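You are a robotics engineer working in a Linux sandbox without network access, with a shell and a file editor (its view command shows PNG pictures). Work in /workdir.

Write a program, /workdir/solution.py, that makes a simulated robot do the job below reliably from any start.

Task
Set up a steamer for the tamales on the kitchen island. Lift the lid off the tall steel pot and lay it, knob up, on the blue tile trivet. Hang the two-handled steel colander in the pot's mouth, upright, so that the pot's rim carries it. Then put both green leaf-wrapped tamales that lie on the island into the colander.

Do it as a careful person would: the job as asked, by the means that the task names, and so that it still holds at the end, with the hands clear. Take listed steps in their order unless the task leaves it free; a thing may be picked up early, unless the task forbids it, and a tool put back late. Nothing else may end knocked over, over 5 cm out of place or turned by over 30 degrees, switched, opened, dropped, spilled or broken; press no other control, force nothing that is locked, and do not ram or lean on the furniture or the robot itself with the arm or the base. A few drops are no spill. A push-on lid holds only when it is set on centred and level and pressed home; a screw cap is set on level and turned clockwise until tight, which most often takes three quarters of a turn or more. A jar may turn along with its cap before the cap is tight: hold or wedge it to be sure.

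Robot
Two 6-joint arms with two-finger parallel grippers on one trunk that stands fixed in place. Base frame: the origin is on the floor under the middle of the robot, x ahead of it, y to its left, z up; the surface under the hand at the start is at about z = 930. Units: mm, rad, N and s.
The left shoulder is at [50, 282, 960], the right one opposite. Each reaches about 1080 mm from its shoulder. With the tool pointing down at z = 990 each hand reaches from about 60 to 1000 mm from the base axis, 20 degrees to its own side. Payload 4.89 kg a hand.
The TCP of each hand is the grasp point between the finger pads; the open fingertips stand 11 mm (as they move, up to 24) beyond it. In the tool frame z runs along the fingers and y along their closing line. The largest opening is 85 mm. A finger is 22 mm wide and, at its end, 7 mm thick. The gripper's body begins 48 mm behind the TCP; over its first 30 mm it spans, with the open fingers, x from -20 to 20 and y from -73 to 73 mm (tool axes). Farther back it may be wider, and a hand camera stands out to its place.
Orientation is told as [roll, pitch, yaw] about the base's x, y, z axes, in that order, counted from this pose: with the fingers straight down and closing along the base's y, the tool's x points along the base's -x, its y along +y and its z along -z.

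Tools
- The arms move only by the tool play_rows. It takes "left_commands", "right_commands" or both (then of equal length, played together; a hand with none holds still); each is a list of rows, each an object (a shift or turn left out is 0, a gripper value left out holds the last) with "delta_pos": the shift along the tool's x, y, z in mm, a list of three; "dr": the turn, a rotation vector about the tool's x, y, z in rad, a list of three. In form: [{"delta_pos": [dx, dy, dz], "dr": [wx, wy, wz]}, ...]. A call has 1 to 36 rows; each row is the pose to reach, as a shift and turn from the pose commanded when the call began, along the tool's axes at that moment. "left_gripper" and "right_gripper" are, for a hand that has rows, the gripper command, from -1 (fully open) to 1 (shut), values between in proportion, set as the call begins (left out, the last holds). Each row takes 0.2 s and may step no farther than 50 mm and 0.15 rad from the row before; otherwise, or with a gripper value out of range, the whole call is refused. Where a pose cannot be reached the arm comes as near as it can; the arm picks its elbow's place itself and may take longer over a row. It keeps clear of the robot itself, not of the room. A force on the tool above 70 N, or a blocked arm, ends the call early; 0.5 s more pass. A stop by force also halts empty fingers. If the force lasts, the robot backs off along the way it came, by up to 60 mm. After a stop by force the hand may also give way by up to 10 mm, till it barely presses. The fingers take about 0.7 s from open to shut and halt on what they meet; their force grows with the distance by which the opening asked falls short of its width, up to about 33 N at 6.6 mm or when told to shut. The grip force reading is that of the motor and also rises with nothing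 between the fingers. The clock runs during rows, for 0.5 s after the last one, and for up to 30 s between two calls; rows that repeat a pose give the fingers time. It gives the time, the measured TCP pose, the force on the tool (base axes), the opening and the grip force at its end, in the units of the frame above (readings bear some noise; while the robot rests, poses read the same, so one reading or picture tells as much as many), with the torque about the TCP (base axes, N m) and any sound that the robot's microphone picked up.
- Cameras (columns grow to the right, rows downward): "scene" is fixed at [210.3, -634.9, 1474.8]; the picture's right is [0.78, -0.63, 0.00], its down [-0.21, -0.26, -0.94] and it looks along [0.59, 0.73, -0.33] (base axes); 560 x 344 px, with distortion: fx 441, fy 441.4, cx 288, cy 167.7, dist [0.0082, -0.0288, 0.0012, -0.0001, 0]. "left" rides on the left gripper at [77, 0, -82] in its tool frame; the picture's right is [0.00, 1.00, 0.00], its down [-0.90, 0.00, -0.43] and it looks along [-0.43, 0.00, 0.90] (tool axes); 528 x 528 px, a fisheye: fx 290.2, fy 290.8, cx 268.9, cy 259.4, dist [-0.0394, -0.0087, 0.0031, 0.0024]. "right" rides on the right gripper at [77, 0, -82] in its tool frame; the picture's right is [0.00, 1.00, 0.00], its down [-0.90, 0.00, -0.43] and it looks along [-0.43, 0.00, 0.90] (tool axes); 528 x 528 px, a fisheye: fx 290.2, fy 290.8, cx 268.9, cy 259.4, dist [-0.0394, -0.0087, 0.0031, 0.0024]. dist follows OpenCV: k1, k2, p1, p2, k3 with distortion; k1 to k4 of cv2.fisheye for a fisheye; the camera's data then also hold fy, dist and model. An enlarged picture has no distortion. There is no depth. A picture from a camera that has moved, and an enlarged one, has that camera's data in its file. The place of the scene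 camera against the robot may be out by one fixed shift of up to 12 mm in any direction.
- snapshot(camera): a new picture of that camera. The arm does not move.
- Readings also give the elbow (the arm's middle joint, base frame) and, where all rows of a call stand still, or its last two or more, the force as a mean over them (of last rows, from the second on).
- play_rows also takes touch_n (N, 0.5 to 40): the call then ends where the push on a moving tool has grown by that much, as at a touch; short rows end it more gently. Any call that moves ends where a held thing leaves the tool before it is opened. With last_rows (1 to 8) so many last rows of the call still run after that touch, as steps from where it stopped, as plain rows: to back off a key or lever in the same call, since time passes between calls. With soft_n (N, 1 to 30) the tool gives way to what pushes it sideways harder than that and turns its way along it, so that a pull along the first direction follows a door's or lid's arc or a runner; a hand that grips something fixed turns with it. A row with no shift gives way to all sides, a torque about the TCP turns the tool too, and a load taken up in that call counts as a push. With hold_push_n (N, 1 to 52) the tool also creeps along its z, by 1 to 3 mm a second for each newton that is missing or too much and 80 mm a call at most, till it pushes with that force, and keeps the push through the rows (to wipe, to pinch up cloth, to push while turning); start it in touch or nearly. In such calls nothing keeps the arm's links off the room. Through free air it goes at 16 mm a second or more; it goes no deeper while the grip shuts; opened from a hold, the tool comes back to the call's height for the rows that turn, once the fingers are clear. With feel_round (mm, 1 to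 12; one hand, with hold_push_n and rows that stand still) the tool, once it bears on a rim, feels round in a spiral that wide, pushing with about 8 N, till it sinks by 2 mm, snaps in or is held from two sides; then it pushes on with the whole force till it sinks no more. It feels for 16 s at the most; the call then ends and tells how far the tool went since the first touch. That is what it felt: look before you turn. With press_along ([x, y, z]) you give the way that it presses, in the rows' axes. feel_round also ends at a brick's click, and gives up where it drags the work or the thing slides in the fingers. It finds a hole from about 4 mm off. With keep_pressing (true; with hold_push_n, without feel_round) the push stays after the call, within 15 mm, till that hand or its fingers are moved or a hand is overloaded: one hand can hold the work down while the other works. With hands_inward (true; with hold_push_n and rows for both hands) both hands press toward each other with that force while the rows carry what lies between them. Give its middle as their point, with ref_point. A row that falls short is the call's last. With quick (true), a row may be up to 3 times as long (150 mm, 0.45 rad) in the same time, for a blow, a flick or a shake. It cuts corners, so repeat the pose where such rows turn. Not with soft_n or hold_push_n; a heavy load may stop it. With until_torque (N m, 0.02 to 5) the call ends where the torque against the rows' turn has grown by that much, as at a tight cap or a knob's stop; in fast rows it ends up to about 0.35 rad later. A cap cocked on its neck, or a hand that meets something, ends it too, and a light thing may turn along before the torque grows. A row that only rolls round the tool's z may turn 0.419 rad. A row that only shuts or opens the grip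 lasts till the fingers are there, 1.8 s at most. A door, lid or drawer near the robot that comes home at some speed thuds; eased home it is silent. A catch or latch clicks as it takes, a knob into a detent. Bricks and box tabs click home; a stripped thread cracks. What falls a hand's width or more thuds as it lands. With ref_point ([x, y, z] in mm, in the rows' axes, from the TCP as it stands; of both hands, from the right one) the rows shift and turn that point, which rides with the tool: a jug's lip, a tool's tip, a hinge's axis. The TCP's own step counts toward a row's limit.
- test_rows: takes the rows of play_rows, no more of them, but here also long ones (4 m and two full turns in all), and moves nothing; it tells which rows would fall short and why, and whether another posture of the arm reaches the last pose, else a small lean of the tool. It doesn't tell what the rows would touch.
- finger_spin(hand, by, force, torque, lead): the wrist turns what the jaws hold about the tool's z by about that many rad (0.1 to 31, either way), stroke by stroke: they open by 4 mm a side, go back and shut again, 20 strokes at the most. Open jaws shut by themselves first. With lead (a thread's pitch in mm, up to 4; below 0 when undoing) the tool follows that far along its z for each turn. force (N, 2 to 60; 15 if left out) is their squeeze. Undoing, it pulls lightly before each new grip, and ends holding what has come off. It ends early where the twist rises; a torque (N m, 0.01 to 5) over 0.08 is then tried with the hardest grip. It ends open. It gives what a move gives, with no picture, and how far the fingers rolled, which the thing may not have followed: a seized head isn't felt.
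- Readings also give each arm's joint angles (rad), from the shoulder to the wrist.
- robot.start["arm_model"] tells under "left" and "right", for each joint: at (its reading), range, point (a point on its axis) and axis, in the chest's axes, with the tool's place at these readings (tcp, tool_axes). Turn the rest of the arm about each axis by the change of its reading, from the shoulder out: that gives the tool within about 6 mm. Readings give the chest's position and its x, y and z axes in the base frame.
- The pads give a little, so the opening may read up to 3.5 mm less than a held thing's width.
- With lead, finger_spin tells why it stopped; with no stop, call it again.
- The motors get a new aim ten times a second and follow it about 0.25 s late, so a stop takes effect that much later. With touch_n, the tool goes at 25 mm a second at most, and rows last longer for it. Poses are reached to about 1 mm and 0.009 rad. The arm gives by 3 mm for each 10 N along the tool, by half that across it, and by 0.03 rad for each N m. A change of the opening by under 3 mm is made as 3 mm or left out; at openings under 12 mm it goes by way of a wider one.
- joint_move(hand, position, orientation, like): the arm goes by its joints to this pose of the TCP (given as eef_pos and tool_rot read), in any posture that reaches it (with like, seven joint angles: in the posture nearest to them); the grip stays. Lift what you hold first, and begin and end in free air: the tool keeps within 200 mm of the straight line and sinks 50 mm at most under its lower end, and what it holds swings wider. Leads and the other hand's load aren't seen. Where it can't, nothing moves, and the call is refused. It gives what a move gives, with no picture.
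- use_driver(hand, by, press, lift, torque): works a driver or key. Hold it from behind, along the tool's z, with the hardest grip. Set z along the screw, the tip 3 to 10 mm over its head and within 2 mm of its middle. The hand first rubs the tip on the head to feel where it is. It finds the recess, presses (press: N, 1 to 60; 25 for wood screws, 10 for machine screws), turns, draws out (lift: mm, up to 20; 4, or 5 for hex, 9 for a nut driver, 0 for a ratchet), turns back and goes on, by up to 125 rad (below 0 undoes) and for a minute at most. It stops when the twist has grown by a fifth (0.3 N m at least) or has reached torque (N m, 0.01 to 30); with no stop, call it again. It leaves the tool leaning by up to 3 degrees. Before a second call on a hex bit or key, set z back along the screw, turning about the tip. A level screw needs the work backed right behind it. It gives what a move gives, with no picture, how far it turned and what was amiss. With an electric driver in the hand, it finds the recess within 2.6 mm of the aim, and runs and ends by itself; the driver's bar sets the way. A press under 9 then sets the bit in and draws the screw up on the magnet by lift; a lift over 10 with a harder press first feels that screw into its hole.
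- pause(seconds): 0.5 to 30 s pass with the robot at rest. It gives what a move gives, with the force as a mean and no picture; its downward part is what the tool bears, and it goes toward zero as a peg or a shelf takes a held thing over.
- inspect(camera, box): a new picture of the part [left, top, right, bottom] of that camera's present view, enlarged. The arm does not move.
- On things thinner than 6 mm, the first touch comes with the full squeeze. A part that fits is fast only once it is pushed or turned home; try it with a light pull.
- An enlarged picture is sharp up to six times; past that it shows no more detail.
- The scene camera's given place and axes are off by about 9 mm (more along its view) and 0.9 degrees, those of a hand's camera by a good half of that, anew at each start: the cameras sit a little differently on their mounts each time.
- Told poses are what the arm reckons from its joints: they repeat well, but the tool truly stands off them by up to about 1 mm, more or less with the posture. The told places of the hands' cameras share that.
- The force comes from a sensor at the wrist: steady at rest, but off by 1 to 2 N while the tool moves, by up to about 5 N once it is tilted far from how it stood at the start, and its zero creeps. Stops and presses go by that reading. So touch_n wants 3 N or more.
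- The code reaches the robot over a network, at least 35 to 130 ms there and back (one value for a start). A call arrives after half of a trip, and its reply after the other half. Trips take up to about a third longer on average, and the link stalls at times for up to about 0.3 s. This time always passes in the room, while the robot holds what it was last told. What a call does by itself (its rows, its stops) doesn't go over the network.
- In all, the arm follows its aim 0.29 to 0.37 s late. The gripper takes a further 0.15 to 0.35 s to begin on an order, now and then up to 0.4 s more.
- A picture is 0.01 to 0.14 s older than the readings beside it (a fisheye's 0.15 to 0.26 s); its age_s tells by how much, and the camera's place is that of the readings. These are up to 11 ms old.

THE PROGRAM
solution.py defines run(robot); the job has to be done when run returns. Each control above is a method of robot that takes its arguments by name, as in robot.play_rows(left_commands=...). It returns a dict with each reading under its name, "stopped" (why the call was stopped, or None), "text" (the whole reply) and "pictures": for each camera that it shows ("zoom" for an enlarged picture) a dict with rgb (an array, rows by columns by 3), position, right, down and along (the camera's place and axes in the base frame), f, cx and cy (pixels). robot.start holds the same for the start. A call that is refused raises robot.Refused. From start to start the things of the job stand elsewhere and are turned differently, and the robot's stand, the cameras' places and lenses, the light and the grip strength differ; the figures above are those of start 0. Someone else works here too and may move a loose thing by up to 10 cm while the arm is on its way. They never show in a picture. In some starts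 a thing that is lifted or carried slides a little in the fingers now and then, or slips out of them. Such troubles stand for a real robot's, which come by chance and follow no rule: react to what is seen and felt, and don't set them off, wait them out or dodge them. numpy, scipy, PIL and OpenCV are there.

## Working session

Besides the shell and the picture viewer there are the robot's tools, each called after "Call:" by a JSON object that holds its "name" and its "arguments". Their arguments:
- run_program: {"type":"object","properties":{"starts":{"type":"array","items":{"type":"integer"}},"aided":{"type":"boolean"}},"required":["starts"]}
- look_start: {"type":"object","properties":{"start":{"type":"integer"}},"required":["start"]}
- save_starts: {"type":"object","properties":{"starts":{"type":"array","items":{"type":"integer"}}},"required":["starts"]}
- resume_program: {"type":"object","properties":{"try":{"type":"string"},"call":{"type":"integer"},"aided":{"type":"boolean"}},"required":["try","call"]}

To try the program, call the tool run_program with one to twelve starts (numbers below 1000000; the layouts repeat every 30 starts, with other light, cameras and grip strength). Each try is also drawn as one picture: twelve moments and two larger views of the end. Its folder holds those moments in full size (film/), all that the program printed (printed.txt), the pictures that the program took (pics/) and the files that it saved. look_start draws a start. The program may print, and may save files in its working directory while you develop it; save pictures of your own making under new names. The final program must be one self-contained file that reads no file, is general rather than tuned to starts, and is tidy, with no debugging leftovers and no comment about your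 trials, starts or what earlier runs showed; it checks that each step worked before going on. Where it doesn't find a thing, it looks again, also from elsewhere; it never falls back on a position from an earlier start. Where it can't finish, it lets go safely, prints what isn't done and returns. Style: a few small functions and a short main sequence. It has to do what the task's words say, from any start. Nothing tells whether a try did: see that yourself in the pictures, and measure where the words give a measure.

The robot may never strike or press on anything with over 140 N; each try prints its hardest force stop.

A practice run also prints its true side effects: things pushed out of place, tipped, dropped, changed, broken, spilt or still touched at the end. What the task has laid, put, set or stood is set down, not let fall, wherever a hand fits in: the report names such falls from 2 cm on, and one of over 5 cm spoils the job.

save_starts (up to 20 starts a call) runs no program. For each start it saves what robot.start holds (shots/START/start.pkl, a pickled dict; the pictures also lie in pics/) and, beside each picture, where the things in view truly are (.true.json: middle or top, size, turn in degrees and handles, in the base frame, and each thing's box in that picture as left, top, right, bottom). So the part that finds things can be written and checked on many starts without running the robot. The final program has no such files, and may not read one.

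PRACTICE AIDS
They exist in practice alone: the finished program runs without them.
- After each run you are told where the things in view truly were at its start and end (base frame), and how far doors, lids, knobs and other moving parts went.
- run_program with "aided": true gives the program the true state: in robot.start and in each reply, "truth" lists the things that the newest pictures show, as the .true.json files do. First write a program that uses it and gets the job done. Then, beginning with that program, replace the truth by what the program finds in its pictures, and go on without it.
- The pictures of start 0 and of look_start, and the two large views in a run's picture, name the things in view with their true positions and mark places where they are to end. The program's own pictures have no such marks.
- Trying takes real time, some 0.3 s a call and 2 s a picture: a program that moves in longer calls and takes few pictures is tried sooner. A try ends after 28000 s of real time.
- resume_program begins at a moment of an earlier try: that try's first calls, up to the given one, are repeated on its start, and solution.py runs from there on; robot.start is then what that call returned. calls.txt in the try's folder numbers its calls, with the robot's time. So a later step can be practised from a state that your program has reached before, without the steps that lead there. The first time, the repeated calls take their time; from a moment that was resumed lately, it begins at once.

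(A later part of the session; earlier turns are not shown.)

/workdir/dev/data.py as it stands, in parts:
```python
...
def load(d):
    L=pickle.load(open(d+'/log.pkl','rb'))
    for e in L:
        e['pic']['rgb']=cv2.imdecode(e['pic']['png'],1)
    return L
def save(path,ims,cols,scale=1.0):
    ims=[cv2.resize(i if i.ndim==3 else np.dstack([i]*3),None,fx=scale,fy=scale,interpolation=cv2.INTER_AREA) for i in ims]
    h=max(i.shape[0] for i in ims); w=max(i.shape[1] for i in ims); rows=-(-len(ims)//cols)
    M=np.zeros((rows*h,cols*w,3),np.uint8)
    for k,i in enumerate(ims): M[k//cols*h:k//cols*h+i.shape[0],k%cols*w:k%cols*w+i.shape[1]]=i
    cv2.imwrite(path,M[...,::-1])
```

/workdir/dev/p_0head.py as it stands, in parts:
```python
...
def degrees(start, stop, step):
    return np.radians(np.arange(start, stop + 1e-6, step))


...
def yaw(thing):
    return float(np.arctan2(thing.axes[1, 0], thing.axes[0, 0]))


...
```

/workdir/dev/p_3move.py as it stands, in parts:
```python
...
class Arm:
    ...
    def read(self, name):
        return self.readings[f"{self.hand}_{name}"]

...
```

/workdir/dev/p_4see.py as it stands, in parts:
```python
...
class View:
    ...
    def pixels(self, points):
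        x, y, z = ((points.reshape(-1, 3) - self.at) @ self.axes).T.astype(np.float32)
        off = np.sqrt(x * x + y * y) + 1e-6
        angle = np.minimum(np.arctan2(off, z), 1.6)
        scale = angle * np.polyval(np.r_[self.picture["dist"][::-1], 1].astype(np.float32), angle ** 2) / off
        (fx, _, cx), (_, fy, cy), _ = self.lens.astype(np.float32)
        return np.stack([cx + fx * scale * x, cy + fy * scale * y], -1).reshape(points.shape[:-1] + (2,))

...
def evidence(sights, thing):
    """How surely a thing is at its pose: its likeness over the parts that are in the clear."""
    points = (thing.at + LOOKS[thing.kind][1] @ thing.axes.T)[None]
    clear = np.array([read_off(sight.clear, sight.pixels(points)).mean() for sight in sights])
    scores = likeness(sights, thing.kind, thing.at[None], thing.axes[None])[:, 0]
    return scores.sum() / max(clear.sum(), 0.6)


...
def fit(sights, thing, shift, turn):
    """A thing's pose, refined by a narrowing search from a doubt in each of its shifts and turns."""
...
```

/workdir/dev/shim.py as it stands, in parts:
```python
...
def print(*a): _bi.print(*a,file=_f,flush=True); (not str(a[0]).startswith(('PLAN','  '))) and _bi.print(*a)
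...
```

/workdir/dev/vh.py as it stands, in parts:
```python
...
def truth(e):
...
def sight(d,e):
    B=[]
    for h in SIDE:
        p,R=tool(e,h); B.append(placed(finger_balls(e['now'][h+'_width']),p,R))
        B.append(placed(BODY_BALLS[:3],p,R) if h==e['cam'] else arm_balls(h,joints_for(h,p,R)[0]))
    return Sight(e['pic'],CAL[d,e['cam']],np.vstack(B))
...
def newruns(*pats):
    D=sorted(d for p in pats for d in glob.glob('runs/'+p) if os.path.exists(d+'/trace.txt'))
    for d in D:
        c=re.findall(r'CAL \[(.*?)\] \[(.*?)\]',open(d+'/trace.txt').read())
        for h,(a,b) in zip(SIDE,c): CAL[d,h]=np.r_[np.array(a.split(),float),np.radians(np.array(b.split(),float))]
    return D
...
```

Call:
{"name": "run_program", "arguments": {"starts": [33,34,39,43,63,61,35,37], "aided": true}}

```text
start 33: the program ran to its end; ended at 367 s after 186 calls; force stops 0; side effects: tamal broken; picture: runs/051_start33/film.png
truly, at the start (base frame, mm): stock pot lid middle [889.0, 80.0, 1123.0], turned 86.0 degrees; tile trivet middle [889.0, 361.0, 934.0], turned -23.0 degrees; colander middle [487.0, 78.0, 992.0], turned -70.0 degrees; stock pot middle [889.0, 80.0, 1016.0], turned 86.0 degrees; leaf-wrapped tamal middle [473.0, -198.0, 944.0], turned -166.0 degrees; leaf-wrapped tamal middle [808.0, -157.0, 944.0], turned -87.0 degrees
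truly, at the end (base frame, mm): stock pot lid middle [885.0, 362.0, 965.0], turned 129.0 degrees; tile trivet middle [889.0, 361.0, 934.0], turned -23.0 degrees; colander middle [885.0, 78.0, 1087.0], turned -108.0 degrees; stock pot middle [888.0, 80.0, 1016.0], turned 86.0 degrees; leaf-wrapped tamal middle [888.0, 79.0, 1079.0], turned -179.0 degrees; leaf-wrapped tamal middle [887.0, 77.0, 1107.0], turned -29.0 degrees
The tamal is not where it was.

start 34: the program ran to its end; ended at 445 s after 245 calls; force stops 0; side effects: none; picture: runs/051_start34/film.png
truly, at the start (base frame, mm): stock pot lid middle [916.0, 86.0, 1123.0], turned 172.0 degrees; tile trivet middle [937.0, 350.0, 934.0], turned -111.0 degrees; colander middle [573.0, 45.0, 992.0], turned 176.0 degrees; stock pot middle [916.0, 86.0, 1016.0], turned 172.0 degrees; leaf-wrapped tamal middle [493.0, -282.0, 944.0], turned 56.0 degrees; leaf-wrapped tamal middle [936.0, -262.0, 944.0], turned 1.0 degrees
truly, at the end (base frame, mm): stock pot lid middle [934.0, 349.0, 965.0], turned 166.0 degrees; tile trivet middle [937.0, 350.0, 934.0], turned -111.0 degrees; colander middle [916.0, 86.0, 1087.0], turned 131.0 degrees; stock pot middle [916.0, 86.0, 1016.0], turned 172.0 degrees; leaf-wrapped tamal middle [920.0, 85.0, 1079.0], turned 150.0 degrees; leaf-wrapped tamal middle [916.0, 85.0, 1107.0], turned -29.0 degrees
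The tamal is not where it was.
The tamal is not where it was.
The tamal is not where it was.
The tamal is not where it was.
The tamal is not where it was.
The tamal is not where it was.

start 39: the program ran to its end; ended at 381 s after 201 calls; force stops 0; side effects: none; picture: runs/051_start39/film.png
truly, at the start (base frame, mm): stock pot lid middle [940.0, 73.0, 1123.0], turned 164.0 degrees; tile trivet middle [769.0, 438.0, 934.0], turned -19.0 degrees; colander middle [536.0, 93.0, 992.0], turned 89.0 degrees; stock pot middle [940.0, 73.0, 1016.0], turned 164.0 degrees; leaf-wrapped tamal middle [692.0, -199.0, 944.0], turned -27.0 degrees; leaf-wrapped tamal middle [870.0, -197.0, 944.0], turned -57.0 degrees; block of cheese middle [494.0, 370.0, 950.0]
truly, at the end (base frame, mm): stock pot lid middle [764.0, 434.0, 965.0], turned 140.0 degrees; tile trivet middle [769.0, 438.0, 934.0], turned -19.0 degrees; colander middle [939.0, 73.0, 1087.0], turned 51.0 degrees; stock pot middle [940.0, 73.0, 1016.0], turned 164.0 degrees; leaf-wrapped tamal middle [940.0, 71.0, 1079.0], turned 0.0 degrees; leaf-wrapped tamal middle [937.0, 74.0, 1107.0], turned -43.0 degrees
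The left arm did not get there: it fell short.
The left arm did not get there: stopped in row 6 (left hand): the held thing left the tool; the commanded pose is now the measured one.

start 43: the program ran to its end; ended at 297 s after 150 calls; force stops 0; side effects: none; picture: runs/051_start43/film.png
truly, at the start (base frame, mm): stock pot lid middle [850.0, 158.0, 1123.0], turned 178.0 degrees; tile trivet middle [837.0, 445.0, 934.0], turned 133.0 degrees; colander middle [513.0, 209.0, 992.0], turned 90.0 degrees; stock pot middle [850.0, 158.0, 1016.0], turned 178.0 degrees; leaf-wrapped tamal middle [552.0, -155.0, 944.0], turned 2.0 degrees; leaf-wrapped tamal middle [740.0, -188.0, 944.0], turned 12.0 degrees
truly, at the end (base frame, mm): stock pot lid middle [836.0, 446.0, 965.0], turned -142.0 degrees; tile trivet middle [837.0, 445.0, 934.0], turned 133.0 degrees; colander middle [850.0, 159.0, 1087.0], turned 112.0 degrees; stock pot middle [850.0, 158.0, 1016.0], turned 178.0 degrees; leaf-wrapped tamal middle [850.0, 158.0, 1079.0], turned 1.0 degrees; leaf-wrapped tamal middle [852.0, 156.0, 1107.0], turned 31.0 degrees
The colander is not where it was.

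start 63: the program ran to its end; ended at 264 s after 136 calls; force stops 0; side effects: none; picture: runs/051_start63/film.png
truly, at the start (base frame, mm): stock pot lid middle [889.0, 80.0, 1123.0], turned 86.0 degrees; tile trivet middle [889.0, 361.0, 934.0], turned -23.0 degrees; colander middle [487.0, 78.0, 992.0], turned -70.0 degrees; stock pot middle [889.0, 80.0, 1016.0], turned 86.0 degrees; leaf-wrapped tamal middle [473.0, -198.0, 944.0], turned -166.0 degrees; leaf-wrapped tamal middle [808.0, -157.0, 944.0], turned -87.0 degrees
truly, at the end (base frame, mm): stock pot lid middle [885.0, 362.0, 965.0], turned 130.0 degrees; tile trivet middle [889.0, 361.0, 934.0], turned -23.0 degrees; colander middle [890.0, 82.0, 1087.0], turned -107.0 degrees; stock pot middle [889.0, 80.0, 1016.0], turned 86.0 degrees; leaf-wrapped tamal middle [884.0, 81.0, 1079.0], turned 180.0 degrees; leaf-wrapped tamal middle [884.0, 70.0, 1107.0], turned -134.0 degrees

start 61: the program ran to its end; ended at 507 s after 266 calls; force stops 0; side effects: none; picture: runs/051_start61/film.png
truly, at the start (base frame, mm): stock pot lid middle [909.0, 67.0, 1123.0], turned -100.0 degrees; tile trivet middle [803.0, 373.0, 934.0], turned 147.0 degrees; colander middle [551.0, 80.0, 992.0], turned 84.0 degrees; stock pot middle [909.0, 67.0, 1016.0], turned -100.0 degrees; leaf-wrapped tamal middle [768.0, -266.0, 944.0], turned 102.0 degrees; leaf-wrapped tamal middle [1014.0, -179.0, 944.0], turned -174.0 degrees
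truly, at the end (base frame, mm): stock pot lid middle [802.0, 372.0, 965.0], turned -36.0 degrees; tile trivet middle [803.0, 373.0, 934.0], turned 147.0 degrees; colander middle [910.0, 67.0, 1087.0], turned 88.0 degrees; stock pot middle [909.0, 67.0, 1016.0], turned -99.0 degrees; leaf-wrapped tamal middle [909.0, 64.0, 1079.0], turned 178.0 degrees; leaf-wrapped tamal middle [907.0, 68.0, 1107.0], turned -31.0 degrees
The left arm did not get there: stopped in row 7 (left hand): the held thing left the tool; the commanded pose is now the measured one.
The right arm did not get there: stopped in row 4 (right hand): the held thing left the tool; the commanded pose is now the measured one.
The tamal is not in the left hand.

start 35: the program ran to its end; ended at 269 s after 136 calls; force stops 0; side effects: none; picture: runs/051_start35/film.png
truly, at the start (base frame, mm): stock pot lid middle [778.0, 0.0, 1123.0], turned -1.0 degrees; tile trivet middle [837.0, 351.0, 934.0], turned -122.0 degrees; colander middle [480.0, 20.0, 992.0], turned 90.0 degrees; stock pot middle [778.0, 0.0, 1016.0], turned -1.0 degrees; leaf-wrapped tamal middle [485.0, -302.0, 944.0], turned -72.0 degrees; leaf-wrapped tamal middle [710.0, -251.0, 944.0], turned -17.0 degrees; block of cheese middle [450.0, 320.0, 950.0]
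truly, at the end (base frame, mm): stock pot lid middle [835.0, 350.0, 965.0], turned 45.0 degrees; tile trivet middle [837.0, 351.0, 934.0], turned -122.0 degrees; colander middle [778.0, 2.0, 1087.0], turned 109.0 degrees; stock pot middle [778.0, 0.0, 1016.0], turned -1.0 degrees; leaf-wrapped tamal middle [780.0, -1.0, 1080.0], turned -30.0 degrees; leaf-wrapped tamal middle [779.0, -1.0, 1108.0], turned -1.0 degrees

start 37: the program ran to its end; ended at 331 s after 181 calls; force stops 0; side effects: none; picture: runs/051_start37/film.png
truly, at the start (base frame, mm): stock pot lid middle [799.0, 100.0, 1123.0], turned 90.0 degrees; tile trivet middle [918.0, 402.0, 934.0], turned -162.0 degrees; colander middle [501.0, 153.0, 992.0], turned 95.0 degrees; stock pot middle [799.0, 100.0, 1016.0], turned 90.0 degrees; leaf-wrapped tamal middle [437.0, -180.0, 944.0], turned 68.0 degrees; leaf-wrapped tamal middle [995.0, 18.0, 944.0], turned 45.0 degrees; block of cheese middle [499.0, 420.0, 950.0]
truly, at the end (base frame, mm): stock pot lid middle [916.0, 401.0, 965.0], turned 130.0 degrees; tile trivet middle [918.0, 402.0, 934.0], turned -162.0 degrees; colander middle [789.0, 94.0, 1088.0], turned 74.0 degrees; stock pot middle [794.0, 99.0, 1016.0], turned 89.0 degrees; leaf-wrapped tamal middle [794.0, 99.0, 1079.0], turned 135.0 degrees; leaf-wrapped tamal middle [794.0, 99.0, 1107.0], turned 150.0 degrees
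The left arm did not get there: stopped in row 1 (left hand): the held thing left the tool; the commanded pose is now the measured one.
```

```bash
cd /workdir; for s in 33 34 61; do echo "=== $s"; cut -c1-330 runs/051_start$s/trace.txt | grep -v SURVEY; done
```

```text
=== 33
  [6] CAL [-0.2 -0.7 -7.5] [-0.06 -0.17 -0.01]
  [12] CAL [-3.7  2.2 -0.7] [-0.47  0.38  0.08]
  [16] PLAN lid left 8.9 [882. 358. 994.]
  [20] CLOSE lid[888, 80, 1144] t0 e[-1, 0, 0]
  [23] CLOSE lid[888, 80, 1144] t0 e[-1, 0, 0]
  [26] CLOSE lid[888, 79, 1144] t0 e[-1, -1, 0]
  [34] LOAD lid[884, 362, 1036] t0 e[-1, 0, 3] -> trivet[885, 362, 938] t0 e[-4, 1, 0]
    [36] stop stopped in row 11 (left hand): the force on the tool changed by as much as was asked; the 
  [45] PLAN colander left 6.6 [ 784.   99. 1130.]
  [48] CLOSE colander[485, 77, 1056] t2 e[-1, 1, 1]
  [51] CLOSE colander[485, 78, 1056] t2 e[-1, 1, 1]
  [54] CLOSE colander[485, 78, 1056] t2 e[-1, 1, 1]
  [62] LOAD colander[891, 77, 1264] t5 e[3, 2, -2] -> pot[888, 81, 1102] t0 e[-1, 1, 0]
    [64] stop stopped in row 23 (left hand): the force on the tool changed by as much as was asked; the 
  [72] PLAN tamal left 9.0 [ 889.   80. 1081.]
The tamal is not where it was.
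  [81] INSIDE False
  [87] PLAN tamal right -4.8 [ 887.   77. 1084.]
  [87] PLAN tamal right 10.4 [600.  40. 948.]
  [91] CLOSE tamal[808, -154, 944] t0 e[0, 3, 0]
  [94] CLOSE tamal[808, -153, 944] t0 e[0, 4, 0]
  [97] CLOSE tamal[807, -153, 944] t0 e[-1, 4, 0]
  [107] LOAD tamal[600, 39, 994] t0 e[-3, 2, 7]
    [109] stop stopped in row 11 (right hand): the force on the tool changed by as much as was asked; the
  [118] PLAN tamal left 9.1 [ 888.   80. 1082.]
  [122] CLOSE tamal[562, -194, 944] t0 e[-1, -1, 0]
  [125] CLOSE tamal[562, -194, 944] t0 e[-1, -1, 0]
  [128] CLOSE tamal[559, -194, 944] t0 e[-4, -1, 0]
  [138] LOAD tamal[850, 79, 1187] t0 e[-3, -1, 1] -> colander[887, 79, 1149] t3 e[0, -2, 0]
    [140] stop stopped in row 25 (left hand): the force on the tool changed by as much as was asked; the 
  [145] INSIDE True
  [151] PLAN tamal left 10.1 [ 885.   80. 1109.]
  [154] CLOSE tamal[600, 37, 950] t0 e[-3, -1, 6]
  [157] CLOSE tamal[600, 37, 950] t0 e[-3, -1, 6]
  [160] CLOSE tamal[601, 37, 950] t0 e[-2, -1, 6]
    [162] stop stopped in row 8 (left hand): the held thing left the tool; the commanded pose is now the 
  [174] LOAD tamal[889, 80, 1173] t5 e[-2, 1, -13] -> colander[887, 79, 1150] t4 e[-1, -2, 0]
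  [181] INSIDE True
  cpu 47
=== 34
  [6] CAL [-9.2  2.1  5.4] [-0.37  0.09  0.14]
  [12] CAL [1.3 1.3 9.8] [ 0.1   0.07 -0.16]
  [16] PLAN lid left 8.9 [932. 352. 994.]
  [19] CLOSE lid[915, 86, 1144] t0 e[-1, 0, 0]
  [22] CLOSE lid[915, 86, 1144] t0 e[-1, 0, 0]
  [25] CLOSE lid[915, 85, 1144] t0 e[-1, -1, 0]
  [33] LOAD lid[935, 350, 1036] t0 e[1, 1, 3] -> trivet[935, 350, 938] t0 e[-2, 0, 0]
    [35] stop stopped in row 11 (left hand): the force on the tool changed by as much as was asked; the 
  [43] PLAN colander left 6.6 [ 811.  108. 1130.]
  [46] CLOSE colander[572, 43, 1058] t1 e[0, -2, 3]
  [49] CLOSE colander[572, 43, 1058] t1 e[-1, -2, 3]
  [52] CLOSE colander[572, 43, 1058] t1 e[-1, -1, 3]
  [60] LOAD colander[917, 91, 1258] t1 e[-2, 0, 1] -> pot[914, 87, 1102] t0 e[-2, 1, 0]
    [62] stop stopped in row 24 (left hand): the force on the tool changed by as much as was asked; the 
  [70] PLAN tamal left 6.2 [ 919.   88. 1080.]
  [73] CLOSE tamal[493, -282, 944] t0 e[0, 0, 0]
  [76] CLOSE tamal[493, -281, 944] t0 e[0, 1, 0]
  [79] CLOSE tamal[492, -283, 944] t0 e[-1, -1, 0]
  [89] LOAD tamal[885, 108, 1185] t9 e[-1, 0, 1] -> colander[919, 85, 1148] t1 e[4, 0, -1]
    [91] stop stopped in row 25 (left hand): the force on the tool changed by as much as was asked; the 
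  [96] INSIDE True
  [101] PLAN tamal right -10.2 [ 919.   84. 1107.]
  [101] PLAN tamal right 9.5 [599.   0. 948.]
  [104] CLOSE tamal[937, -258, 944] t0 e[1, 4, 0]
The tamal is not where it was.
  [115] PLAN tamal right -12.9 [ 915.   84. 1111.]
  [115] PLAN tamal right 8.2 [599.   0. 948.]
  [118] CLOSE tamal[935, -258, 944] t0 e[-1, 4, 0]
The tamal is not where it was.
  [129] PLAN tamal right -14.1 [ 917.   85. 1109.]
  [129] PLAN tamal right 9.1 [599.   0. 948.]
  [132] CLOSE tamal[935, -258, 944] t0 e[-1, 4, 0]
The tamal is not where it was.
  [143] PLAN tamal right -14.3 [ 914.   85. 1111.]
  [143] PLAN tamal right 8.0 [599.   0. 948.]
  [146] CLOSE tamal[941, -256, 944] t0 e[5, 6, 0]
The tamal is not where it was.
  [157] PLAN tamal right -9.6 [ 917.   86. 1108.]
  [157] PLAN tamal right 7.3 [599.   0. 948.]
  [160] CLOSE tamal[935, -257, 944] t0 e[-1, 5, 0]
The tamal is not where it was.
  [171] PLAN tamal right -17.6 [ 916.   87. 1113.]
  [171] PLAN tamal right 8.8 [599.   0. 948.]
  [174] CLOSE tamal[941, -256, 944] t0 e[5, 6, 0]
The tamal is not where it was.
  [185] PLAN tamal right -15.2 [ 916.   85. 1110.]
  [185] PLAN tamal right 4.9 [599.   0. 948.]
  [188] CLOSE tamal[942, -255, 944] t0 e[6, 7, 0]
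  [191] CLOSE tamal[946, -255, 944] t0 e[10, 7, 0]
  [194] CLOSE tamal[933, -260, 944] t0 e[-3, 2, 0]
  [204] LOAD tamal[595, 5, 992] t6 e[1, 1, 1]
    [206] stop stopped in row 12 (right hand): the force on the tool changed by as much as was asked; the
  [214] PLAN tamal left 8.3 [ 916.   90. 1110.]
  [217] CLOSE tamal[597, 0, 946] t0 e[-1, 0, 2]
  [220] CLOSE tamal[597, -1, 946] t0 e[-1, -1, 2]
  [223] CLOSE tamal[598, -2, 946] t0 e[0, -2, 2]
  [233] LOAD tamal[885, 105, 1176] t5 e[0, -1, -9] -> colander[917, 83, 1151] t2 e[0, 0, 1]
  [240] INSIDE True
  cpu 75
=== 61
  [6] CAL [ 4.8  5.4 -9.7] [-0.06  0.35  0.3 ]
  [12] CAL [6.4 4.9 1.8] [-0.11 -0.31  0.39]
  [16] PLAN lid left 8.5 [800. 368. 994.]
  [20] CLOSE lid[909, 65, 1144] t0 e[0, -2, 0]
  [23] CLOSE lid[910, 65, 1144] t0 e[1, -2, 0]
  [26] CLOSE lid[909, 66, 1144] t0 e[0, -1, 0]
  [34] LOAD lid[800, 371, 1036] t0 e[0, 0, 1] -> trivet[802, 372, 938] t0 e[-1, -1, 0]
    [36] stop stopped in row 12 (left hand): the force on the tool changed by as much as was asked; the 
  [45] PLAN colander left 6.2 [ 811.  105. 1130.]
  [48] CLOSE colander[550, 80, 1058] t1 e[-1, 1, 4]
  [51] CLOSE colander[550, 80, 1058] t1 e[-1, 0, 4]
  [54] CLOSE colander[550, 80, 1058] t1 e[-1, 1, 4]
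  [62] LOAD colander[911, 71, 1262] t0 e[-1, 2, 2] -> pot[909, 69, 1102] t0 e[0, 2, 0]
    [64] stop stopped in row 23 (left hand): the force on the tool changed by as much as was asked; the 
  [72] PLAN tamal left -3.9 [ 906.   69. 1086.]
  [72] PLAN tamal right 11.4 [599.   1. 949.]
  [75] CLOSE tamal[768, -265, 944] t0 e[0, 1, 0]
  [78] CLOSE tamal[768, -264, 944] t0 e[0, 2, 0]
  [81] CLOSE tamal[768, -265, 944] t0 e[0, 1, 0]
  [91] LOAD tamal[603, -2, 984] t2 e[1, 0, -4]
    [93] stop stopped in row 12 (right hand): the force on the tool changed by as much as was asked; the
  [102] PLAN tamal left 6.0 [ 909.   68. 1083.]
  [105] CLOSE tamal[594, 0, 941] t0 e[-6, 0, -3]
  [108] CLOSE tamal[595, -1, 941] t0 e[-5, -1, -3]
  [111] CLOSE tamal[602, -5, 941] t0 e[2, -5, -3]
    [117] stop stopped in row 7 (left hand): the held thing left the tool; the commanded pose is now the 
The left arm did not get there: stopped in row 7 (left hand): the held thing left the tool; the commanded pose is now the measured one.
  [122] INSIDE False
  [127] PLAN tamal right -13.7 [ 907.   64. 1085.]
  [127] PLAN tamal right -2.5 [ 702. -161.  949.]
  [130] CLOSE tamal[1016, -178, 944] t0 e[2, 1, 0]
  [133] CLOSE tamal[1015, -178, 944] t0 e[1, 1, 0]
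  [136] CLOSE tamal[1016, -178, 944] t0 e[2, 1, 0]
    [141] stop stopped in row 4 (right hand): the held thing left the tool; the commanded pose is now the
The right arm did not get there: stopped in row 4 (right hand): the held thing left the tool; the commanded pose is now the measured one.
  [149] PLAN tamal left -1.0 [ 909.   69. 1084.]
  [152] CLOSE tamal[547, 21, 944] t0 e[3, -2, 0]
  [155] CLOSE tamal[547, 22, 944] t0 e[3, -1, 0]
  [158] CLOSE tamal[544, 22, 944] t0 e[0, -1, 0]
The tamal is not in the left hand.
  [168] INSIDE False
  [173] PLAN tamal right -8.3 [ 914.   71. 1084.]
  [173] PLAN tamal right 2.2 [ 703. -162.  950.]
  [176] CLOSE tamal[1008, -177, 944] t0 e[-1, 0, 0]
  [179] CLOSE tamal[1008, -177, 944] t0 e[-1, 0, 0]
  [182] CLOSE tamal[1011, -177, 944] t0 e[2, 0, 0]
  [192] LOAD tamal[700, -160, 995] t0 e[2, -1, 1]
    [194] stop stopped in row 12 (right hand): the force on the tool changed by as much as was asked; the
  [202] PLAN tamal left 0.4 [ 905.   67. 1085.]
  [206] CLOSE tamal[531, 22, 944] t0 e[-3, -1, 0]
  [209] CLOSE tamal[531, 22, 944] t0 e[-3, -1, 0]
  [212] CLOSE tamal[534, 20, 944] t0 e[0, -3, 0]
  [222] LOAD tamal[868, 66, 1189] t0 e[-3, 0, 1] -> colander[908, 66, 1152] t1 e[-1, -1, 3]
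    [224] stop stopped in row 25 (left hand): the force on the tool changed by as much as was asked; the 
  [229] INSIDE True
  [235] PLAN tamal left 8.0 [ 903.   65. 1113.]
  [238] CLOSE tamal[695, -157, 945] t0 e[-4, 1, 1]
  [241] CLOSE tamal[696, -158, 945] t0 e[-3, 0, 1]
  [244] CLOSE tamal[695, -157, 945] t0 e[-4, 1, 1]
  [254] LOAD tamal[910, 59, 1178] t8 e[-1, -2, 0] -> colander[907, 66, 1153] t1 e[-2, -2, 4]
    [256] stop stopped in row 18 (left hand): the force on the tool changed by as much as was asked; the 
  [261] INSIDE True
  cpu 83
```

```bash
cd /workdir; cat dev/data.py; ls runs/051_start33 runs/051_start33/film; cat runs/051_start33/calls.txt | sed -n 75,190p | cut -c1-150
```

```text
import pickle,glob,cv2,numpy as np
def load(d):
    L=pickle.load(open(d+'/log.pkl','rb'))
    for e in L:
        e['pic']['rgb']=cv2.imdecode(e['pic']['png'],1)
    return L
def save(path,ims,cols,scale=1.0):
    ims=[cv2.resize(i if i.ndim==3 else np.dstack([i]*3),None,fx=scale,fy=scale,interpolation=cv2.INTER_AREA) for i in ims]
    h=max(i.shape[0] for i in ims); w=max(i.shape[1] for i in ims); rows=-(-len(ims)//cols)
    M=np.zeros((rows*h,cols*w,3),np.uint8)
    for k,i in enumerate(ims): M[k//cols*h:k//cols*h+i.shape[0],k%cols*w:k%cols*w+i.shape[1]]=i
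    cv2.imwrite(path,M[...,::-1])
runs/051_start33:
calls.pkl
calls.txt
film
film.png
log.pkl
pics
printed.txt
solution.py
trace.txt

runs/051_start33/film:
00_0s.png
01_26s.png
02_57s.png
03_72s.png
04_97s.png
05_117s.png
06_156s.png
07_193s.png
08_236s.png
09_271s.png
10_324s.png
11_367s.png
75 159.8 s pause
76 159.9 s snapshot
77 161.8 s play_rows
78 162.8 s play_rows
79 164.5 s play_rows
80 165.6 s pause
81 165.6 s snapshot
82 173.9 s play_rows
83 176.0 s play_rows
84 177.1 s pause
85 177.1 s snapshot
86 178.2 s pause
87 178.3 s snapshot
88 193.0 s play_rows
89 194.0 s play_rows
90 195.0 s pause
91 195.1 s snapshot
92 196.7 s play_rows
93 197.8 s pause
94 197.8 s snapshot
95 201.4 s play_rows
96 202.5 s pause
97 202.6 s snapshot
98 204.1 s play_rows
99 208.1 s play_rows
100 209.6 s play_rows
101 210.6 s play_rows
102 212.1 s play_rows
103 216.8 s play_rows
104 217.8 s pause
105 217.9 s snapshot
106 219.0 s pause
107 219.1 s snapshot
108 220.2 s play_rows
109 223.0 s play_rows
110 225.0 s play_rows
111 225.9 s play_rows
112 227.8 s play_rows
113 236.1 s play_rows
114 237.6 s play_rows
115 238.7 s pause
116 238.7 s snapshot
117 239.8 s pause
118 239.9 s snapshot
119 254.7 s play_rows
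120 257.1 s play_rows
121 258.1 s pause
122 258.2 s snapshot
123 259.8 s play_rows
124 260.9 s pause
125 260.9 s snapshot
126 264.6 s play_rows
127 265.6 s pause
128 265.7 s snapshot
129 267.2 s play_rows
130 271.2 s play_rows
131 272.8 s play_rows
132 273.7 s play_rows
133 275.3 s play_rows
134 281.6 s play_rows
135 282.6 s pause
136 282.7 s snapshot
137 283.8 s pause
138 283.9 s snapshot
139 285.7 s play_rows
140 291.5 s play_rows
141 293.4 s play_rows
142 294.4 s play_rows
143 296.3 s play_rows
144 297.4 s pause
145 297.5 s snapshot
146 305.7 s play_rows
147 308.8 s play_rows
148 309.9 s pause
149 309.9 s snapshot
150 311.0 s pause
151 311.1 s snapshot
152 316.7 s play_rows
153 317.8 s pause
154 317.8 s snapshot
155 319.3 s play_rows
156 320.4 s pause
157 320.4 s snapshot
158 323.9 s play_rows
159 325.0 s pause
160 325.1 s snapshot
161 326.5 s play_rows
162 328.9 s play_rows
163 330.4 s play_rows
164 331.3 s play_rows
165 332.9 s play_rows
166 336.3 s play_rows
167 337.8 s play_rows
168 338.8 s play_rows
169 340.3 s play_rows
170 345.9 s play_rows
171 347.0 s pause
172 347.0 s snapshot
173 348.1 s pause
174 348.2 s snapshot
175 350.1 s play_rows
176 354.5 s play_rows
177 356.4 s play_rows
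178 357.3 s play_rows
179 359.5 s play_rows
180 360.5 s pause
181 360.6 s snapshot
182 364.4 s play_rows
183 365.5 s pause
184 365.5 s snapshot
185 366.6 s pause
186 366.7 s snapshot
```

```bash
cd /workdir; cat > dev/cl.py <<'E'
import sys,pickle,numpy as np
d,a,b=sys.argv[1],int(sys.argv[2]),int(sys.argv[3])
C=pickle.load(open(f'runs/{d}/calls.pkl','rb'))
what=sys.argv[4] if len(sys.argv)>4 else 'tamal'
for c in C:
    if a<=c['n']<=b and c['hand']:
        h=c['hand']; n=c['now']
        T=[(np.round(t['centre'],0).tolist(),t.get('yaw')) for t in c['truth'] or [] if what in t['name']]
        p=np.array(n[h+'_eef_pos'])
        T.sort(key=lambda t:np.linalg.norm(np.array(t[0])-p))
        g=c['kw'].get(h+'_gripper')
        print(c['n'],h[0],f"{n['clock']:.1f}",'ask',None if g is None else round((1-g)*85/2,1),'p',p.round(1).tolist(),'w',n[h+'_width'],'F',n[h+'_finger_force'],'f',n[h+'_wrist_force'],T[:1],(c['stopped'] or '')[:60])
E
python3 dev/cl.py 051_start33 95 112; python3 dev/cl.py 051_start33 126 143; python3 dev/cl.py 051_start33 158 179; echo; python3 dev/cl.py 051_start61 109 120;  python3 dev/cl.py 051_start61 134 146; python3 dev/cl.py 051_start61 156 168
```

```text
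95 r 201.4 ask None p [807.6, -152.2, 947.2] w 85.3 F 0.0 f [-0.2, -0.3, 0.2] [([808.0, -157.0, 944.0], -87.0)] 
98 r 204.1 ask 85.0 p [807.4, -152.2, 943.5] w 85.3 F 0.1 f [0.0, -0.1, -0.3] [([808.0, -157.0, 944.0], -87.0)] 
99 r 208.1 ask 63.7 p [807.7, -152.7, 950.1] w 65.1 F 7.7 f [0.1, 0.3, -2.2] [([808.0, -158.0, 944.0], -87.0)] 
100 r 209.6 ask 63.7 p [807.7, -152.7, 949.9] w 65.1 F 8.6 f [0.0, 0.1, -2.1] [([808.0, -158.0, 944.0], -87.0)] 
101 r 210.6 ask None p [807.7, -152.7, 949.9] w 65.1 F 8.4 f [-0.2, 0.3, -1.8] [([808.0, -158.0, 944.0], -87.0)] 
102 r 212.1 ask None p [797.8, -153.2, 978.3] w 65.1 F 8.1 f [0.2, 0.0, -2.3] [([798.0, -158.0, 973.0], -87.0)] 
103 r 216.8 ask None p [599.0, 39.9, 997.5] w 65.1 F 8.5 f [-0.3, 0.2, -1.9] [([603.0, 37.0, 987.0], -35.0)] 
108 r 220.2 ask None p [599.0, 40.8, 997.0] w 65.1 F 8.4 f [0.2, -0.1, -1.8] [([604.0, 38.0, 987.0], -35.0)] 
109 r 223.0 ask None p [598.6, 41.0, 953.7] w 65.1 F 8.3 f [0.2, 0.2, -2.0] [([603.0, 38.0, 944.0], -35.0)] stopped in row 11 (right hand): the force on the tool change
110 r 225.0 ask 80.0 p [598.7, 40.9, 953.8] w 79.9 F 0.1 f [0.1, 0.2, -0.5] [([603.0, 38.0, 944.0], -35.0)] 
111 r 225.9 ask None p [598.7, 40.9, 953.9] w 79.9 F 0.1 f [0.0, 0.4, -0.2] [([603.0, 38.0, 944.0], -35.0)] 
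112 r 227.8 ask None p [583.5, 45.8, 1012.2] w 79.9 F 0.1 f [0.1, 0.4, -1.0] [([603.0, 38.0, 944.0], -35.0)] 
126 l 264.6 ask None p [560.2, -194.0, 949.1] w 85.3 F 0.0 f [-1.2, 1.1, -0.3] [([563.0, -193.0, 944.0], -166.0)] 
129 l 267.2 ask 85.0 p [560.0, -194.1, 944.6] w 85.3 F 0.0 f [-1.2, 0.8, -0.1] [([563.0, -193.0, 944.0], -166.0)] 
130 l 271.2 ask 63.7 p [560.5, -193.9, 951.9] w 64.8 F 9.9 f [-1.7, 1.0, -2.8] [([564.0, -193.0, 945.0], -166.0)] 
131 l 272.8 ask 63.7 p [560.7, -193.9, 951.9] w 65.1 F 8.4 f [-1.7, 1.1, -2.5] [([565.0, -193.0, 945.0], -166.0)] 
132 l 273.7 ask None p [560.7, -193.9, 951.9] w 65.1 F 8.4 f [-1.9, 1.2, -2.6] [([565.0, -193.0, 945.0], -166.0)] 
133 l 275.3 ask None p [549.7, -194.1, 979.5] w 65.1 F 8.9 f [-1.2, 1.3, -2.5] [([554.0, -193.0, 973.0], -165.0)] 
134 l 281.6 ask None p [848.9, 78.9, 1191.9] w 65.1 F 8.6 f [-1.0, 1.4, -2.0] [([853.0, 80.0, 1185.0], 180.0)] 
139 l 285.7 ask None p [845.8, 79.0, 1192.2] w 65.1 F 8.8 f [-1.0, 0.9, -1.8] [([850.0, 80.0, 1185.0], 180.0)] 
140 l 291.5 ask None p [883.8, 78.3, 1083.6] w 65.1 F 8.9 f [-1.6, 1.0, -2.1] [([887.0, 79.0, 1078.0], -180.0)] stopped in row 25 (left hand): the force on the tool changed
141 l 293.4 ask 80.0 p [883.8, 78.3, 1083.8] w 79.9 F 0.0 f [-2.0, 0.7, -0.7] [([888.0, 79.0, 1079.0], -179.0)] 
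142 l 294.4 ask None p [883.8, 78.3, 1083.8] w 79.9 F 0.0 f [-2.1, 0.9, -0.7] [([888.0, 79.0, 1079.0], -179.0)] 
143 l 296.3 ask None p [854.5, 78.7, 1143.2] w 79.9 F 0.1 f [-1.1, 1.1, -1.1] [([888.0, 79.0, 1079.0], -179.0)] 
158 l 323.9 ask None p [598.2, 39.0, 955.4] w 84.8 F 0.0 f [-1.5, 0.9, -0.4] [([603.0, 38.0, 944.0], -35.0)] 
161 l 326.5 ask 85.0 p [598.1, 38.8, 951.2] w 84.8 F 0.0 f [-1.2, 0.8, -0.6] [([603.0, 38.0, 944.0], -35.0)] 
162 l 328.9 ask 63.7 p [598.1, 38.9, 953.9] w 69.7 F 2.4 f [-1.6, 0.9, -0.6] [([603.0, 36.0, 944.0], -35.0)] stopped in row 8 (left hand): the held thing left the tool; 
163 l 330.4 ask 63.7 p [598.1, 38.9, 954.2] w 64.0 F 0.7 f [-2.0, 1.0, -1.2] [([603.0, 36.0, 944.0], -35.0)] 
164 l 331.3 ask None p [598.1, 38.9, 954.2] w 64.0 F 0.8 f [-1.7, 1.0, -1.0] [([603.0, 36.0, 944.0], -35.0)] 
165 l 332.9 ask 85.0 p [598.2, 39.0, 951.2] w 85.3 F 0.1 f [-1.7, 0.8, -0.7] [([603.0, 36.0, 944.0], -35.0)] 
166 l 336.3 ask 60.5 p [598.5, 39.1, 958.6] w 60.8 F 6.3 f [-1.5, 0.7, -2.7] [([604.0, 36.0, 950.0], -35.0)] 
167 l 337.8 ask 60.5 p [598.5, 39.1, 958.6] w 60.8 F 6.1 f [-1.2, 0.5, -2.7] [([604.0, 36.0, 950.0], -35.0)] 
168 l 338.8 ask None p [598.5, 39.1, 958.6] w 60.8 F 6.4 f [-1.5, 0.6, -2.5] [([604.0, 36.0, 950.0], -35.0)] 
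169 l 340.3 ask None p [587.7, 38.4, 984.9] w 60.8 F 6.6 f [-1.3, 1.1, -2.7] [([593.0, 36.0, 977.0], -35.0)] 
170 l 345.9 ask None p [884.9, 80.9, 1194.0] w 60.8 F 6.2 f [-1.7, 0.7, -2.3] [([890.0, 79.0, 1186.0], -30.0)] 
175 l 350.1 ask None p [881.5, 78.6, 1207.8] w 60.8 F 6.3 f [-1.5, 1.3, -2.9] [([888.0, 77.0, 1200.0], -29.0)] 
176 l 354.5 ask None p [881.4, 78.7, 1119.0] w 60.8 F 6.9 f [-1.4, 1.5, -1.2] [([887.0, 77.0, 1111.0], -29.0)] 
177 l 356.4 ask 80.0 p [881.4, 78.8, 1118.9] w 80.7 F 0.1 f [-1.6, 1.6, -0.4] [([887.0, 77.0, 1107.0], -29.0)] 
178 l 357.3 ask None p [881.4, 78.8, 1118.9] w 80.7 F 0.1 f [-1.9, 1.6, -0.6] [([887.0, 77.0, 1107.0], -29.0)] 
179 l 359.5 ask None p [844.7, 90.9, 1181.3] w 80.7 F 0.1 f [-1.4, 1.2, -1.2] [([887.0, 77.0, 1107.0], -29.0)] 

109 l 223.8 ask None p [592.6, 0.9, 944.9] w 84.8 F 0.1 f [0.1, -1.5, 1.2] [([600.0, 0.0, 944.0], 142.0)] 
112 l 226.3 ask 85.0 p [592.9, 1.0, 943.4] w 85.3 F 1.5 f [-0.7, -0.8, 5.8] [([600.0, 0.0, 944.0], 142.0)] 
113 l 229.6 ask 63.7 p [592.4, -0.1, 950.0] w 65.9 F 10.9 f [-1.7, -2.6, 8.3] [([597.0, -4.0, 944.0], 142.0)] 
114 l 231.1 ask 63.7 p [592.4, -0.1, 950.0] w 65.9 F 10.3 f [-1.6, -2.7, 8.2] [([597.0, -4.0, 944.0], 142.0)] 
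115 l 232.0 ask None p [592.4, -0.1, 950.0] w 65.9 F 11.3 f [-1.9, -2.3, 8.4] [([597.0, -4.0, 944.0], 142.0)] 
116 l 233.7 ask None p [583.6, 1.8, 970.7] w 65.7 F 8.9 f [0.2, -1.0, -0.7] [([589.0, -2.0, 965.0], 143.0)] 
117 l 235.8 ask None p [563.5, 27.0, 1103.1] w 63.1 F 0.0 f [-0.2, -1.0, 0.1] [([544.0, 23.0, 944.0], 159.0)] stopped in row 7 (left hand): the held thing left the tool; 
118 l 237.9 ask 80.0 p [563.8, 26.9, 1103.2] w 79.9 F 0.0 f [-0.3, -0.8, -0.1] [([544.0, 23.0, 944.0], 159.0)] 
119 l 238.8 ask None p [563.8, 26.9, 1103.2] w 79.9 F 0.0 f [-0.1, -0.7, 0.0] [([544.0, 23.0, 944.0], 159.0)] 
120 l 240.7 ask None p [550.9, 36.5, 1161.1] w 79.9 F 0.1 f [-0.1, -1.4, 0.8] [([544.0, 23.0, 944.0], 159.0)] 
134 r 265.3 ask None p [1012.7, -178.7, 948.7] w 85.3 F 0.0 f [0.9, 0.5, -1.0] [([1014.0, -179.0, 944.0], -174.0)] 
137 r 267.9 ask 85.0 p [1012.6, -178.5, 944.7] w 85.3 F 0.1 f [0.8, 0.3, -0.7] [([1014.0, -179.0, 944.0], -174.0)] 
138 r 271.6 ask 63.7 p [1013.5, -179.3, 951.6] w 67.2 F 17.1 f [1.2, 0.3, -2.6] [([1017.0, -178.0, 945.0], -170.0)] 
139 r 273.1 ask 63.7 p [1013.5, -179.2, 951.7] w 67.2 F 17.4 f [1.1, 0.3, -2.6] [([1017.0, -178.0, 945.0], -170.0)] 
140 r 274.0 ask None p [1013.5, -179.3, 951.7] w 67.2 F 16.8 f [1.2, 0.3, -2.7] [([1017.0, -178.0, 945.0], -170.0)] 
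141 r 275.6 ask None p [1003.0, -178.0, 980.2] w 64.4 F 0.0 f [1.1, 0.1, -0.8] [([1009.0, -177.0, 944.0], -165.0)] stopped in row 4 (right hand): the held thing left the tool;
142 r 277.3 ask 80.0 p [1003.1, -178.0, 980.1] w 80.4 F 0.1 f [1.0, 0.3, -0.8] [([1009.0, -177.0, 944.0], -165.0)] 
143 r 279.1 ask None p [1003.5, -177.0, 980.1] w 80.4 F 0.1 f [1.2, 0.0, -0.9] [([1009.0, -177.0, 944.0], -165.0)] 
144 r 280.8 ask None p [977.8, -184.6, 1032.9] w 80.4 F 0.0 f [1.4, 0.6, -1.0] [([1009.0, -177.0, 944.0], -165.0)] 
145 r 285.2 ask 85.0 p [480.6, -399.1, 1399.6] w 85.3 F 0.0 f [2.0, 0.3, -1.9] [([544.0, 23.0, 944.0], 159.0)] 
156 l 309.8 ask None p [550.0, 20.7, 949.4] w 85.3 F 0.0 f [0.3, 0.5, -0.3] [([544.0, 23.0, 944.0], 159.0)] 
159 l 312.3 ask 85.0 p [550.2, 20.5, 945.1] w 85.3 F 0.1 f [0.0, 0.0, -0.2] [([544.0, 23.0, 944.0], 159.0)] 
160 l 316.2 ask 63.7 p [549.4, 20.6, 951.6] w 65.7 F 8.4 f [0.4, 0.8, -2.5] [([543.0, 23.0, 945.0], 159.0)] 
161 l 317.6 ask 63.7 p [549.4, 20.6, 951.9] w 65.7 F 8.0 f [0.1, 0.7, -2.3] [([543.0, 23.0, 945.0], 159.0)] 
162 l 318.5 ask None p [549.4, 20.6, 951.9] w 65.7 F 7.8 f [0.2, 0.8, -2.7] [([543.0, 23.0, 945.0], 159.0)] 
163 l 320.0 ask None p [540.1, 19.8, 980.1] w 67.6 F 1.0 f [-0.1, 0.7, -2.8] [([534.0, 22.0, 972.0], 159.0)] 
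164 l 321.9 ask 80.0 p [540.1, 19.9, 980.1] w 79.9 F 0.2 f [0.3, 0.6, -1.0] [([534.0, 23.0, 944.0], 159.0)] 
165 l 322.8 ask None p [540.1, 19.9, 980.1] w 79.9 F 0.1 f [0.3, 0.8, -0.9] [([534.0, 23.0, 944.0], 159.0)] 
166 l 324.5 ask None p [564.5, 10.5, 1034.0] w 79.9 F 0.1 f [0.0, 0.9, -0.8] [([534.0, 23.0, 944.0], 159.0)] 
```

```bash
cd /workdir; cat > dev/w1.py <<'E'
exec(open('dev/vh.py').read())
D=newruns('051_start34')
ims=[]
for d in D:
    L=load(d)
    for e in L:
        if e['n'] in (104,107,146,149,191,194):
            s=sight(d,e); W=truth(e); t=min((v for v in W.values() if v.kind=='tamal'),key=lambda v:np.linalg.norm(v.at-s.at))
            f=fit([s],t,[3,3,0],[0,0,0.04])
            print(e['n'],e['tag'],(f.at-t.at).round(1),np.degrees(yaw(f)-yaw(t)).round(1),evidence([s],t).round(2),evidence([s],f).round(2))
            im=s.picture['rgb'].copy()
            for th,c in ((t,(255,0,0)),(f,(0,0,255))):
                q=s.pixels(th.at+np.array([(-64,-35,0),(64,-35,0),(64,35,0),(-64,35,0)])@th.axes.T)
                cv2.polylines(im,[q.astype(np.int32)],True,c,1)
            ims+= [im,(255*np.dstack([s.maps['yellow'],s.maps['green'],1-s.clear])).astype(np.uint8)]
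save('pics/w1.png',ims,4,0.8)
E
python3 dev/w1.py
```

```text
104 close tamal [0.8 3.6 0. ] 1.3 0.47 0.63
107 at tamal [10.3  7.1  0. ] -1.9 0.41 0.69
146 close tamal [-1.1  3.9  0. ] 1.8 0.47 0.57
149 at tamal [-2.1  4.5  0. ] 3.1 0.45 0.58
191 at tamal [-2.5  5.2  0. ] 3.8 0.44 0.57
194 at tamal [-2.5  1.5  0. ] -2.7 0.41 0.53
```

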